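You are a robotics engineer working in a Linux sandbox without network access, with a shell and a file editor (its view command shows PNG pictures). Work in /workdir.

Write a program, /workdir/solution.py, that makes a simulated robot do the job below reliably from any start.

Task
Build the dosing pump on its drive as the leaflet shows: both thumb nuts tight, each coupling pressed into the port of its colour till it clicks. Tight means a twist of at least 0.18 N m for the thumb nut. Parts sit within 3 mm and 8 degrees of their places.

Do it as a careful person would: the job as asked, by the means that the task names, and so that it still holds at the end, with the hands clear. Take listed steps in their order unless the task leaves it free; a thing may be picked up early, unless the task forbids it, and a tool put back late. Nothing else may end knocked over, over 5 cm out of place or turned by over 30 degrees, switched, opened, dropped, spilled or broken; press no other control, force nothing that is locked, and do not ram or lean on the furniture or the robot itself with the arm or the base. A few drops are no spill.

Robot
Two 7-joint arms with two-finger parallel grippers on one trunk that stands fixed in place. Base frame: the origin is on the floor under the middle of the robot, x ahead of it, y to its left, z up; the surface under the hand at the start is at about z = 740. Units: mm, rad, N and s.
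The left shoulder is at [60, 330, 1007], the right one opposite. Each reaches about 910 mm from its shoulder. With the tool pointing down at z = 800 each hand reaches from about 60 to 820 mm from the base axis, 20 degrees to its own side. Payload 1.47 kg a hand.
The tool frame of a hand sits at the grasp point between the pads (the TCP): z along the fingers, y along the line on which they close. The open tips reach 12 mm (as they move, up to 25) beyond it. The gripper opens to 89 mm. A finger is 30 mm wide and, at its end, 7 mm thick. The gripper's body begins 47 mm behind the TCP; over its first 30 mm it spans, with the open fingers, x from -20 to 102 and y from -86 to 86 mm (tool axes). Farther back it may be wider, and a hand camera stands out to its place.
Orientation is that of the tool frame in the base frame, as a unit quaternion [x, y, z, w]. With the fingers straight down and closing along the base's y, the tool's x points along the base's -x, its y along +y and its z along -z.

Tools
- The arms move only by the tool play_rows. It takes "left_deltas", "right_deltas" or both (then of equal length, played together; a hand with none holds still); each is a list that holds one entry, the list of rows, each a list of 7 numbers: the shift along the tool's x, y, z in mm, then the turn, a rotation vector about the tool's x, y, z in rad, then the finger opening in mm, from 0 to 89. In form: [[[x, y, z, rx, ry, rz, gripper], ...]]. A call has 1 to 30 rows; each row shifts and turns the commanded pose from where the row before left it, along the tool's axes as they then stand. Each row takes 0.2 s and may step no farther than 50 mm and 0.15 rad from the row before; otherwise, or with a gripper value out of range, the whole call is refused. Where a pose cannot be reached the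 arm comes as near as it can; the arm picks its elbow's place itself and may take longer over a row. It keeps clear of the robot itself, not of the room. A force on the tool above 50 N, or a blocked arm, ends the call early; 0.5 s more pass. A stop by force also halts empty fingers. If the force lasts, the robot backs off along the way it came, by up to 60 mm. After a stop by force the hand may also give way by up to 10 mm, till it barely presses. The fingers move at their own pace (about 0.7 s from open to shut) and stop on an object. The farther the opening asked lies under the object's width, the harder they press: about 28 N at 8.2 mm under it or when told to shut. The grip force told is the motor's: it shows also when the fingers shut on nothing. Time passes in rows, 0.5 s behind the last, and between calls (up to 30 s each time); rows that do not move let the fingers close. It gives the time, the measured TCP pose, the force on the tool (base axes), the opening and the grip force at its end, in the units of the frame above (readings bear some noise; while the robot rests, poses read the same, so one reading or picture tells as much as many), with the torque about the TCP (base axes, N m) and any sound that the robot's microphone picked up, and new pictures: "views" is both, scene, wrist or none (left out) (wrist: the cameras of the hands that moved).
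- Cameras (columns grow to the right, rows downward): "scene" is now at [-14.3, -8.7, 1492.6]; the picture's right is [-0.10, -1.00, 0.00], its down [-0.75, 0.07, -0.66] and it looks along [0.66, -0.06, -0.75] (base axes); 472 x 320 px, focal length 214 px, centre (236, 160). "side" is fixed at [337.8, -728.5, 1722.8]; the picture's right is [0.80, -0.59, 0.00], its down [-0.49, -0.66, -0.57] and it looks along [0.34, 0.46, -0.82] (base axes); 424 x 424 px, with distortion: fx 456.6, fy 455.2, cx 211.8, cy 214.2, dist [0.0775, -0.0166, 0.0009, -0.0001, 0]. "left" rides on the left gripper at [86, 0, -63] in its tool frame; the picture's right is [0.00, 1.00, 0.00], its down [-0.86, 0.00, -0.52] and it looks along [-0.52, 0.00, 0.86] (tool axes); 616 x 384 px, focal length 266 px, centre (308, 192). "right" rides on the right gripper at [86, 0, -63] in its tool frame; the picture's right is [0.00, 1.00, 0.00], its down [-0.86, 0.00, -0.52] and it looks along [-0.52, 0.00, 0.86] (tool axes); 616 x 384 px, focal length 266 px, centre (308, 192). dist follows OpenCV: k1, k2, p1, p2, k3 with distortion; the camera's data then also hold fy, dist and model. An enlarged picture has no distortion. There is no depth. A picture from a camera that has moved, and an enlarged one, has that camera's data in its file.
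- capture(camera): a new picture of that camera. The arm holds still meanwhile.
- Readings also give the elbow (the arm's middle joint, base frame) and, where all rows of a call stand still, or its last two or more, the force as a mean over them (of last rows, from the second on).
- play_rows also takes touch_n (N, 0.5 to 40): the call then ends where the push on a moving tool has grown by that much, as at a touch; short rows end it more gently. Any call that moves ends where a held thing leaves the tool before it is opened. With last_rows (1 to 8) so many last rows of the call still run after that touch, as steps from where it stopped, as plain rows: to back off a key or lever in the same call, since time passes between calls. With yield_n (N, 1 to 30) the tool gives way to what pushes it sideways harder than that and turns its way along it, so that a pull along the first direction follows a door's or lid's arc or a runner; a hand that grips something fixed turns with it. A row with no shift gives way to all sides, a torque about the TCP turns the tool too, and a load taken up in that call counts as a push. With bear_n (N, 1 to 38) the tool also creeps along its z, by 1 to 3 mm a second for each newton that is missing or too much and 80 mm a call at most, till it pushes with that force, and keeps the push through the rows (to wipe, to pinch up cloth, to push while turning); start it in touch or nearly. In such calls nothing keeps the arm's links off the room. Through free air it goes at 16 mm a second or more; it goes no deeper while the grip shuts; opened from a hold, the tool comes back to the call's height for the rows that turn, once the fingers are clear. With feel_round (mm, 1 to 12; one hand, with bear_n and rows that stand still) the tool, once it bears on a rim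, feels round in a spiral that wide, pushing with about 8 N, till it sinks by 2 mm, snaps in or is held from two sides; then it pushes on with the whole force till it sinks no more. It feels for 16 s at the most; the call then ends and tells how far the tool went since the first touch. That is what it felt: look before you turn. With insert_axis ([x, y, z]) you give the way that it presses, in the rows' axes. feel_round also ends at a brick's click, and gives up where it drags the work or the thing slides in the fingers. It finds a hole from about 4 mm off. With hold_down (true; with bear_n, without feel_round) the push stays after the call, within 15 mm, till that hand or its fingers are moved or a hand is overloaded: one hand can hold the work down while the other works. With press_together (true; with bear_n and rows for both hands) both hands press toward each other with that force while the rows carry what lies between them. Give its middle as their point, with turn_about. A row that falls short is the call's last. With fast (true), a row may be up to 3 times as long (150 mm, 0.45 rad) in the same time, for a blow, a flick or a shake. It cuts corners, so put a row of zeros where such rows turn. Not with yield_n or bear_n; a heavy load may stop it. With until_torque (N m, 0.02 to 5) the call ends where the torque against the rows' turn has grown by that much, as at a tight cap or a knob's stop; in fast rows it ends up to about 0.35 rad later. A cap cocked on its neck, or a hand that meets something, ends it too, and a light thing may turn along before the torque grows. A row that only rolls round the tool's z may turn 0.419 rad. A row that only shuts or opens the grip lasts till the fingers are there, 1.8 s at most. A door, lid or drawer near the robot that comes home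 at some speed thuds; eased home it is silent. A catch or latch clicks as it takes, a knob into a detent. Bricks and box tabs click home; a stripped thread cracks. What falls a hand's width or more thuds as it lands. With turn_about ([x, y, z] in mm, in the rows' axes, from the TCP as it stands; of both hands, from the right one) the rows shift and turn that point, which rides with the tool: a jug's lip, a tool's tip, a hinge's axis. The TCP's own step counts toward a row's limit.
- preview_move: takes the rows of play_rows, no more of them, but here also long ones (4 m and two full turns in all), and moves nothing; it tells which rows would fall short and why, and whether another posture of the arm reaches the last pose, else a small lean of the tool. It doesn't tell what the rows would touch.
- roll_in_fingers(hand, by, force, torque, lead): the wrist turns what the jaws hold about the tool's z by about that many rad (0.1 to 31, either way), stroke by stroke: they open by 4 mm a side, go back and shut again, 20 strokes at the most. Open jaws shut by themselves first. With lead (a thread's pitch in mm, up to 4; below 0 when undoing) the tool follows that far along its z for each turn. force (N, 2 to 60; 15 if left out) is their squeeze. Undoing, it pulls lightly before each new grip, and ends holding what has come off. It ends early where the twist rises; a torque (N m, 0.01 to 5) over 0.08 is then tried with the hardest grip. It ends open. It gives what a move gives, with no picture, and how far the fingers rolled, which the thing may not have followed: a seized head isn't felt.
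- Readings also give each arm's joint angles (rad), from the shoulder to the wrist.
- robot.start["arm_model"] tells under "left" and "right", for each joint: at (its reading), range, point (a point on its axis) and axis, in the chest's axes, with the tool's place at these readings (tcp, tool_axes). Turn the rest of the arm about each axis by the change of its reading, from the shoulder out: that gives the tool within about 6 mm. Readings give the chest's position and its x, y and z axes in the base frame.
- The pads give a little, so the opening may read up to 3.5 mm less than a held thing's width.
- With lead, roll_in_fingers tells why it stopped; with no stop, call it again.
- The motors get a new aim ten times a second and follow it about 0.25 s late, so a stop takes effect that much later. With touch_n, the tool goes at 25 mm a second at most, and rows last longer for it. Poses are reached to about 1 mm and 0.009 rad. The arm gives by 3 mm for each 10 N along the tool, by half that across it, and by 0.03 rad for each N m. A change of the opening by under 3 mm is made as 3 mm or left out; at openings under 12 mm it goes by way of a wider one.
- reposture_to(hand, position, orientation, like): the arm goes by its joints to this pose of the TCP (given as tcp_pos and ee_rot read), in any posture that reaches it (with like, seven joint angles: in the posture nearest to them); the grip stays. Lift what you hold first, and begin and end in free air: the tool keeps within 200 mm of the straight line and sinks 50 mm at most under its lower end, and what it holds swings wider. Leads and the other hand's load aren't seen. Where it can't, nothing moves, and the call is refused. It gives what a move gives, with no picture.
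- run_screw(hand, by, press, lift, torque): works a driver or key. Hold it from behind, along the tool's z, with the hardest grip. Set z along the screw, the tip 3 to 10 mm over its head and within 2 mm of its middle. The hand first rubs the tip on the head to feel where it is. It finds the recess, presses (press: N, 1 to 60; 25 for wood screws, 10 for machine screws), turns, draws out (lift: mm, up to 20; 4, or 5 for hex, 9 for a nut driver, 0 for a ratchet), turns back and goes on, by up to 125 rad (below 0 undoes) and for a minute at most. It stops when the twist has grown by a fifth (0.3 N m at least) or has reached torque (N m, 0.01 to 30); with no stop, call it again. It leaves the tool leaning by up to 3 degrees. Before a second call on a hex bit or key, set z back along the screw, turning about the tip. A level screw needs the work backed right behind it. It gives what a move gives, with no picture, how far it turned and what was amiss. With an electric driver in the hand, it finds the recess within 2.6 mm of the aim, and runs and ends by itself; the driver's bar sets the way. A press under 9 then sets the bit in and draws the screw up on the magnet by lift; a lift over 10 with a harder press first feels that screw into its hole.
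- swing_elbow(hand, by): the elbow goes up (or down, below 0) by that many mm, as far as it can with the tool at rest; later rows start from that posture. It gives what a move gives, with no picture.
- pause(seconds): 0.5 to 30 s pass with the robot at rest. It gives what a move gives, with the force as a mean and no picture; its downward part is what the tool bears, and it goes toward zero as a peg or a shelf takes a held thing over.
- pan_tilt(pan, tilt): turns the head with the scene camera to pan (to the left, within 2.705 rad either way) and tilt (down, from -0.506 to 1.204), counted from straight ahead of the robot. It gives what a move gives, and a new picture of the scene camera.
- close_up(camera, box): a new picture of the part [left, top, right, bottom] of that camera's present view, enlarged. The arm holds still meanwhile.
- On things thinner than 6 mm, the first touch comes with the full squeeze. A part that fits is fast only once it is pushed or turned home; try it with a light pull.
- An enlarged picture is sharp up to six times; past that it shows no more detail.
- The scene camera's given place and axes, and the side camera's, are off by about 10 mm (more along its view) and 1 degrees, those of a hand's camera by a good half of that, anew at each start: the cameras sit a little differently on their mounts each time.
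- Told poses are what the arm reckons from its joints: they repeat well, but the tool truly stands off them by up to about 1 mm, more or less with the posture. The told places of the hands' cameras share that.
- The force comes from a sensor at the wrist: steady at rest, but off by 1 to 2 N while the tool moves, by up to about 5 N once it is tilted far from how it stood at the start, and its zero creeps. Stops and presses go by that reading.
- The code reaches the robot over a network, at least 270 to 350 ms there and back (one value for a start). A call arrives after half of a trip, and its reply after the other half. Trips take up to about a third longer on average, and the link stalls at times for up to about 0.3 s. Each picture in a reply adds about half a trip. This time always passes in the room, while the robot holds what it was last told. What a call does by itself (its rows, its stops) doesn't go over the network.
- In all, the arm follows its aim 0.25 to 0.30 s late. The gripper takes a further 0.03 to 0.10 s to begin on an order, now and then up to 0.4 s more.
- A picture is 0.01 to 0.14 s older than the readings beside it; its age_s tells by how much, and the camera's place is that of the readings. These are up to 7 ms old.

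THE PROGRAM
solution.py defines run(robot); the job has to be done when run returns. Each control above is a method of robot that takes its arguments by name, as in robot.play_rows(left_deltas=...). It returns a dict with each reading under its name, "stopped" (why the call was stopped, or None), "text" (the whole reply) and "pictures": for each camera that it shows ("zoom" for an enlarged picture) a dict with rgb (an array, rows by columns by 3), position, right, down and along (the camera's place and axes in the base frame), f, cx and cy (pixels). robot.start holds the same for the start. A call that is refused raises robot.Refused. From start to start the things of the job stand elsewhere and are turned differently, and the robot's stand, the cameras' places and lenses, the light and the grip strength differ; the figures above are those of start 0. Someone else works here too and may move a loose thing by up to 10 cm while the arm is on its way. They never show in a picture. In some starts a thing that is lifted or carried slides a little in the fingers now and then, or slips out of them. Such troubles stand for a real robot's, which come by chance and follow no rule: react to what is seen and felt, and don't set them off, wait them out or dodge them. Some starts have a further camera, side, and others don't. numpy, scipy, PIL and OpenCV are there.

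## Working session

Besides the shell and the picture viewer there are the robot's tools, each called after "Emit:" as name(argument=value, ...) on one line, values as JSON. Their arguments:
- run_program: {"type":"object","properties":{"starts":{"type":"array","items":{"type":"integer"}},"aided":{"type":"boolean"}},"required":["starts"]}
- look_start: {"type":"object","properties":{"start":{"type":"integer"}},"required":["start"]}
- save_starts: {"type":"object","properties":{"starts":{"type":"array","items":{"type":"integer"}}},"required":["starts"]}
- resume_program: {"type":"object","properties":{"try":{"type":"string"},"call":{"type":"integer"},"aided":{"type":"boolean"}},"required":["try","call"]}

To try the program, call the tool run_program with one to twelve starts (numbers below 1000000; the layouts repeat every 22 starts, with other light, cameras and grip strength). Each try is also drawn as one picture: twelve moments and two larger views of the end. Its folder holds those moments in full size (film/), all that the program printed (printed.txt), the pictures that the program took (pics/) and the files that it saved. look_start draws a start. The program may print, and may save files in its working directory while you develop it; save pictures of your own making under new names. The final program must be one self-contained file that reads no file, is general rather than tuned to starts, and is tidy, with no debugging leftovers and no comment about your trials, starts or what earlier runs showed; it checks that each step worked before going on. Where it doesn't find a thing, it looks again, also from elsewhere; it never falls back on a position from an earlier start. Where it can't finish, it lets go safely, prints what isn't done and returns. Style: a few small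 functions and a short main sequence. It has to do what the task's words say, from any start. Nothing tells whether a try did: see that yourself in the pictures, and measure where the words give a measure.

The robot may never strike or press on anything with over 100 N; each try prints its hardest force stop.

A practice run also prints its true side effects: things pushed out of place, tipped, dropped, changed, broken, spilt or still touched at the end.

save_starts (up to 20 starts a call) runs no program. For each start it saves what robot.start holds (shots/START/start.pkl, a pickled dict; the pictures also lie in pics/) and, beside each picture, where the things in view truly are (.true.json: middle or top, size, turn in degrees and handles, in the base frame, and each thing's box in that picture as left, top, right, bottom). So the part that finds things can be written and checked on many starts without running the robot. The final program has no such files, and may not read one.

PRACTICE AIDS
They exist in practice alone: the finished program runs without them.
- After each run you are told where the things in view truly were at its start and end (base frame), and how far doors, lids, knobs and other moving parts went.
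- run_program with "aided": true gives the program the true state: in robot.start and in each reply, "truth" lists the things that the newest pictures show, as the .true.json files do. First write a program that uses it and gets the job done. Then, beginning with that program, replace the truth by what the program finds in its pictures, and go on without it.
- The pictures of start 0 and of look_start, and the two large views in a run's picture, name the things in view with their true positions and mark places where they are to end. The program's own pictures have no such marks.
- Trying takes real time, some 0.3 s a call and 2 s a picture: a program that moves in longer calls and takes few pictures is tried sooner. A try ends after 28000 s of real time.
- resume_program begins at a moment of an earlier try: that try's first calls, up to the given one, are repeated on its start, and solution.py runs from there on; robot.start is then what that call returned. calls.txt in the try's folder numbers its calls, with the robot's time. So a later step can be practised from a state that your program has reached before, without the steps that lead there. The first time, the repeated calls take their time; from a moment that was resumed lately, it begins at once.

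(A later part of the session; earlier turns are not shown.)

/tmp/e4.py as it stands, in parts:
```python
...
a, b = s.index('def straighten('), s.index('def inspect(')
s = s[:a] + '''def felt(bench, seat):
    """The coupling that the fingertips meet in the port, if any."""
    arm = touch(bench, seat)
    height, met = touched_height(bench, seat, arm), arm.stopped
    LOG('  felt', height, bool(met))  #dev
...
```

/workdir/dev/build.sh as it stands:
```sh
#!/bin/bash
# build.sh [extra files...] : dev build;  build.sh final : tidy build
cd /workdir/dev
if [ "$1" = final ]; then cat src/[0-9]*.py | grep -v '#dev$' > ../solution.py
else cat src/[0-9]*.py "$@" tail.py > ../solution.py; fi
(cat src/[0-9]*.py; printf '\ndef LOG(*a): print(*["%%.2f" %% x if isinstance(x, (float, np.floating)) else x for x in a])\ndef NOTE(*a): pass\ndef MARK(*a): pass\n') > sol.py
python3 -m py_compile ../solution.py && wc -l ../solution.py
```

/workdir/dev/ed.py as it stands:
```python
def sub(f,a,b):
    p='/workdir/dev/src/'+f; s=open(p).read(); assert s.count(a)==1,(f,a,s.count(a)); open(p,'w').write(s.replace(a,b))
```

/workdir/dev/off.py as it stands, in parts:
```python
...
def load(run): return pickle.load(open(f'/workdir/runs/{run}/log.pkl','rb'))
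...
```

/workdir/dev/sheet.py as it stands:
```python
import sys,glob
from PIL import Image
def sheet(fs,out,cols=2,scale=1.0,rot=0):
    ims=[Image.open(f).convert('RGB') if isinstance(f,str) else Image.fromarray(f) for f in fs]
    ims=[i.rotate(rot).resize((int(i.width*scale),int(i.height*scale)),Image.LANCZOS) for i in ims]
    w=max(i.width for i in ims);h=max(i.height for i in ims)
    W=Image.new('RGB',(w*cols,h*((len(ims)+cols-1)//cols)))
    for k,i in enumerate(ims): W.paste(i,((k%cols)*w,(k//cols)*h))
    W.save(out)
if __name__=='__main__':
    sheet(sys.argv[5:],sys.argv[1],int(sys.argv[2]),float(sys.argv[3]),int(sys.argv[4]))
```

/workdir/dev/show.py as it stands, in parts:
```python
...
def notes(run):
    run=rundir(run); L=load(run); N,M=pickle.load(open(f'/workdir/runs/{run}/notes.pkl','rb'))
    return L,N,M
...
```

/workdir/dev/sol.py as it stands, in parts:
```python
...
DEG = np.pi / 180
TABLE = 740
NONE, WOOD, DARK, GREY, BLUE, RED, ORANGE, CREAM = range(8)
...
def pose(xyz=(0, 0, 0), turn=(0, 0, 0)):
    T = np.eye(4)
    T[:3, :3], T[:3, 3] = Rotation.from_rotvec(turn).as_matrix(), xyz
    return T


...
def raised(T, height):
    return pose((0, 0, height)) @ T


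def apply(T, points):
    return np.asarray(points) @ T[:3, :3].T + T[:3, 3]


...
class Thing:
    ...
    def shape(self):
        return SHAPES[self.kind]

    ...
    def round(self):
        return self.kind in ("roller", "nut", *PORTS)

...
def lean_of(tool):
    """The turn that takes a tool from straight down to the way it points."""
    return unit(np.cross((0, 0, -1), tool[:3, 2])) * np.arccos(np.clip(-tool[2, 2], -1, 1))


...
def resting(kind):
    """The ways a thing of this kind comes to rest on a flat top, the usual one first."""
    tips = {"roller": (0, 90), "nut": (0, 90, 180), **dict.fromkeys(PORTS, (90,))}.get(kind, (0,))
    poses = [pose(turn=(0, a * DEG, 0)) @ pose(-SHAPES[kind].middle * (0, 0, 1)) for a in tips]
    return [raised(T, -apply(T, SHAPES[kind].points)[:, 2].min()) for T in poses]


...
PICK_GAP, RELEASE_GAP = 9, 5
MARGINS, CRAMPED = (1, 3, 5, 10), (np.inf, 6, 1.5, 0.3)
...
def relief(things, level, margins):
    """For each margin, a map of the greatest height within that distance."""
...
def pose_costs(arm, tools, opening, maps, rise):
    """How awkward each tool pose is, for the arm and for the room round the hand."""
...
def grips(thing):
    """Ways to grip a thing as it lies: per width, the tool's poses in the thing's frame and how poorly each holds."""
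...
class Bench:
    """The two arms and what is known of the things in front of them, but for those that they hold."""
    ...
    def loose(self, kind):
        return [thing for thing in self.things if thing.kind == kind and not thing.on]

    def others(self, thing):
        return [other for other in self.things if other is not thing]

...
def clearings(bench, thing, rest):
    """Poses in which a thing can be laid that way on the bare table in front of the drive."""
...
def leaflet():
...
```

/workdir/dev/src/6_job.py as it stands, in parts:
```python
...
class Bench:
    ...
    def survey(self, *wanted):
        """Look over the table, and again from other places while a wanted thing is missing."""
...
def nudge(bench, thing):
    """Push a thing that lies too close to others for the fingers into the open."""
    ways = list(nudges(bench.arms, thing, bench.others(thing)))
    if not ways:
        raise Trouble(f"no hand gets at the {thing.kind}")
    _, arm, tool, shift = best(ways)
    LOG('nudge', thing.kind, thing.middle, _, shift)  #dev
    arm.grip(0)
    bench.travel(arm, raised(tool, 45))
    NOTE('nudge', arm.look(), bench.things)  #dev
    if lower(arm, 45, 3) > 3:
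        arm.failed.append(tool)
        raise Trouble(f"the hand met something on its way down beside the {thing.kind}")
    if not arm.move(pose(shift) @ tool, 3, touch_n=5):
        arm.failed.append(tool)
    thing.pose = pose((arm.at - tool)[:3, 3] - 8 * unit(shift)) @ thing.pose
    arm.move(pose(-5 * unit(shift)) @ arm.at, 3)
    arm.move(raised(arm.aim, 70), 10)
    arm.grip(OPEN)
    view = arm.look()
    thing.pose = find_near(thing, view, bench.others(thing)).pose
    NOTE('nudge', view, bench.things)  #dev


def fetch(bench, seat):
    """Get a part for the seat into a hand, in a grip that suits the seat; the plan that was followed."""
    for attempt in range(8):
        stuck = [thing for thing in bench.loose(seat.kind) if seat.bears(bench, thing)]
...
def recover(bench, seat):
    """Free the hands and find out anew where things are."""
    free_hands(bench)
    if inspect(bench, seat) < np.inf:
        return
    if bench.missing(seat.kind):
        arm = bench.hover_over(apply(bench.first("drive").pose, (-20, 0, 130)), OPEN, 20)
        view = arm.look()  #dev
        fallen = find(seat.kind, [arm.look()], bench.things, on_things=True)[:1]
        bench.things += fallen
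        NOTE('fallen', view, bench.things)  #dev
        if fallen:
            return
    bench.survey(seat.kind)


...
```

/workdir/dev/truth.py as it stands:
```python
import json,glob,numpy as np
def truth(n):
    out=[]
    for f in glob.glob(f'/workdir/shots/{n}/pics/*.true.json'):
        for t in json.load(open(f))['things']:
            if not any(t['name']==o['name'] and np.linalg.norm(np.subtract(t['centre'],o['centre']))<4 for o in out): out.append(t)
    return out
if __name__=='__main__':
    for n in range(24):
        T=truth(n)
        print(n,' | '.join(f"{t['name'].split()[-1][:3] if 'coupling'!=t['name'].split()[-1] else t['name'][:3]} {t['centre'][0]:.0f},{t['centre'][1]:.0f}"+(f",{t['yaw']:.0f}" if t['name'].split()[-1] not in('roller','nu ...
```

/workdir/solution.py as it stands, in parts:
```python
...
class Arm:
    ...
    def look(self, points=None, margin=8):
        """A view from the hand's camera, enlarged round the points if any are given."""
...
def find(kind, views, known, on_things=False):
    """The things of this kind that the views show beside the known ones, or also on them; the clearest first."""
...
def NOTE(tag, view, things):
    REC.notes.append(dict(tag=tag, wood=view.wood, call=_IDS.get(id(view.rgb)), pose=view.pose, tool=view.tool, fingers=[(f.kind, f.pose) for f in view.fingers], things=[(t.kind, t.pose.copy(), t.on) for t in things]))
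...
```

```bash
cd /workdir/dev; cat > /tmp/e.py <<'E'
from ed import sub
sub('6_job.py','''        view = arm.look()  #dev
        fallen = find(seat.kind, [arm.look()], bench.things, on_things=True)[:1]
        bench.things += fallen
        NOTE('fallen', view, bench.things)  #dev
        if fallen:
            return
    bench.survey(seat.kind)
''','''        view = arm.look()
        fallen = find(seat.kind, [view], bench.things, on_things=True)[:1]
        bench.things += fallen
        NOTE('fallen', view, bench.things)  #dev
        if fallen:
            return
    bench.survey(seat.kind)
''')
E
PYTHONPATH=. python3 /tmp/e.py; ./build.sh final; awk 'length>120{print FILENAME": "FNR": "$0}' ../solution.py; python3 -m pyflakes ../solution.py 2>&1 | head; python3 - <<'E'
import re,ast
s=open('/workdir/solution.py').read()
names=set(n.name for n in ast.walk(ast.parse(s)) if isinstance(n,(ast.FunctionDef,ast.ClassDef)))|set(re.findall(r'\b[A-Z][A-Z_]{2,}\b',s))|set(re.findall(r'self\.(\w+)',s))
print([n for n in names if len(re.findall(r'\b'+n+r'\b',s))<2])
E
cat brief.py
```

```text
1416 ../solution.py
../solution.py: 282:         tests = (red < -0.28) & (blue > 0.45), (red > 0.25) & (blue > 0.1), red > 0.14, (light < -0.9) | dull & (light < -0.4), dull
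../solution.py: 1268:     views = [arm.look(np.vstack([apply(raised(part.pose, h), part.shape.box) for h in (0, seat.entry)]), 50), arm.look()]
python3.13: No module named pyflakes
['MORPH_ELLIPSE', 'BORDER_REPLICATE', 'run', 'CC_STAT_AREA', 'INTER_LINEAR', 'TCP']
"""brief.py RUN: troubles, odd stops and weak values of each start of a run"""
import sys,glob,re,pickle
for d in sorted(glob.glob(f'/workdir/runs/{int(sys.argv[1]):03d}_start*')):
    T=open(d+'/dev.txt').read().split('\n'); out=[]; feels=0
    for l in T:
        if 'TROUBLE' in l or 'BRUSHED' in l or 'pinched' in l or 'nudge' in l or 'refused' in l or 'Error' in l: out.append(l[:90])
        m=re.search(r'\] (\S+( coupling)?) \[.* (left|right) cost (\S+) width (\S+) lean (\S+) (\S+)',l)
        if m:
            kind=m[1]
            if float(m[4])>12: out.append(l[:100])
        m=re.search(r'inspect edges (\S+) colours (\S+) height (\S+)',l)
        if m and float(m[1])*float(m[2])<.22: out.append(l[:70])
        m=re.search(r' load (\S+)',l)
        if m and float(m[1])<.3: out.append(l[:22]+kind)
        m=re.search(r'rotor off (\S+)',l)
        if m and abs(float(m[1]))>2.5: out.append(l)
        m=re.search(r'press (\S+) .*\[.* (\S+)\] .*snap',l)
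        if m: out.append(f'snap {m[1]}@{m[2]}')
        if ' feel ' in l: out.append('f:'+kind[:3])
    print(d.split('/')[-1],' | '.join(' '.join(o.split()) for o in out))
```

```bash
cd /workdir/dev; cat > /tmp/e.py <<'E'
from ed import sub
sub('2_vision.py','''        tests = (red < -0.28) & (blue > 0.45), (red > 0.25) & (blue > 0.1), red > 0.14, (light < -0.9) | dull & (light < -0.4), dull
        return np.select(tests, (BLUE, RED, ORANGE, DARK, GREY), WOOD).astype(np.uint8)
''','''        tests = {BLUE: (red < -0.28) & (blue > 0.45), RED: (red > 0.25) & (blue > 0.1), ORANGE: red > 0.14,
                 DARK: (light < -0.9) | dull & (light < -0.4), GREY: dull}
        return np.select(list(tests.values()), list(tests), WOOD).astype(np.uint8)
''')
sub('6_job.py','''    views = [arm.look(np.vstack([apply(raised(part.pose, h), part.shape.box) for h in (0, seat.entry)]), 50), arm.look()]
''','''    span = [apply(raised(part.pose, h), part.shape.box) for h in (0, seat.entry)]
    views = [arm.look(np.vstack(span), 50), arm.look()]
''')
E
PYTHONPATH=. python3 /tmp/e.py; ./build.sh
```

```text
1515 ../solution.py
```

Emit:
run_program(starts=[25])

```text
start 25: the program ran to its end; ended at 1830 s after 593 calls; force stops 2, the hardest at 50 N; side effects: none; picture: runs/039_start25/film.png
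truly, at the start (base frame, mm): pump rotor middle [434.0, -37.0, 753.0], turned -92.0 degrees; pump roller middle [512.0, -49.0, 748.0], turned -16.0 degrees; pump roller middle [751.0, 125.0, 748.0], turned 81.0 degrees; pump roller middle [695.0, 372.0, 748.0], turned 152.0 degrees; pump roller middle [783.0, 178.0, 748.0], turned 10.0 degrees; rotor plate middle [576.0, 432.0, 750.0], turned 6.0 degrees; pump housing middle [680.0, -223.0, 753.0], turned 170.0 degrees; tube cassette middle [851.0, -302.0, 752.0], turned 167.0 degrees; pump cover middle [607.0, -435.0, 750.0], turned 36.0 degrees; thumb nut middle [699.0, 307.0, 749.0], turned 111.0 degrees; thumb nut middle [584.0, 180.0, 749.0], turned 13.0 degrees; inlet coupling middle [686.0, 89.0, 748.0], turned 56.0 degrees; outlet coupling middle [818.0, 352.0, 748.0], turned 11.0 degrees
truly, at the end (base frame, mm): pump rotor middle [660.0, -10.0, 808.0], turned -89.0 degrees; pump roller middle [677.0, -26.0, 807.0], turned 165.0 degrees; pump roller middle [644.0, 6.0, 807.0], turned 66.0 degrees; pump roller middle [676.0, 7.0, 807.0], turned -132.0 degrees; pump roller middle [644.0, -26.0, 807.0], turned -95.0 degrees; rotor plate middle [660.0, -9.0, 826.0], turned 1.0 degrees; pump housing middle [665.0, -10.0, 808.0], turned -90.0 degrees; tube cassette middle [646.0, -10.0, 807.0], turned -89.0 degrees; pump cover middle [666.0, -10.0, 832.0], turned -90.0 degrees; thumb nut middle [660.0, -68.0, 835.0], turned 81.0 degrees; thumb nut middle [660.0, 48.0, 835.0], turned 8.0 degrees; inlet coupling middle [602.0, 20.0, 828.0], turned 157.0 degrees; outlet coupling middle [602.0, -40.0, 828.0], turned -176.0 degrees; coupling holder middle [770.0, 270.0, 751.0], turned -90.0 degrees
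roller, try 1: the roller slipped out of the fingers
roller, try 2: the roller slipped out of the fingers
roller, try 1: no hand gets at the roller
roller, try 2: no hand gets at the roller
roller, try 3: no hand gets at the roller
housing, try 1: the housing slipped out of the fingers
calls 594 cpu 298
```

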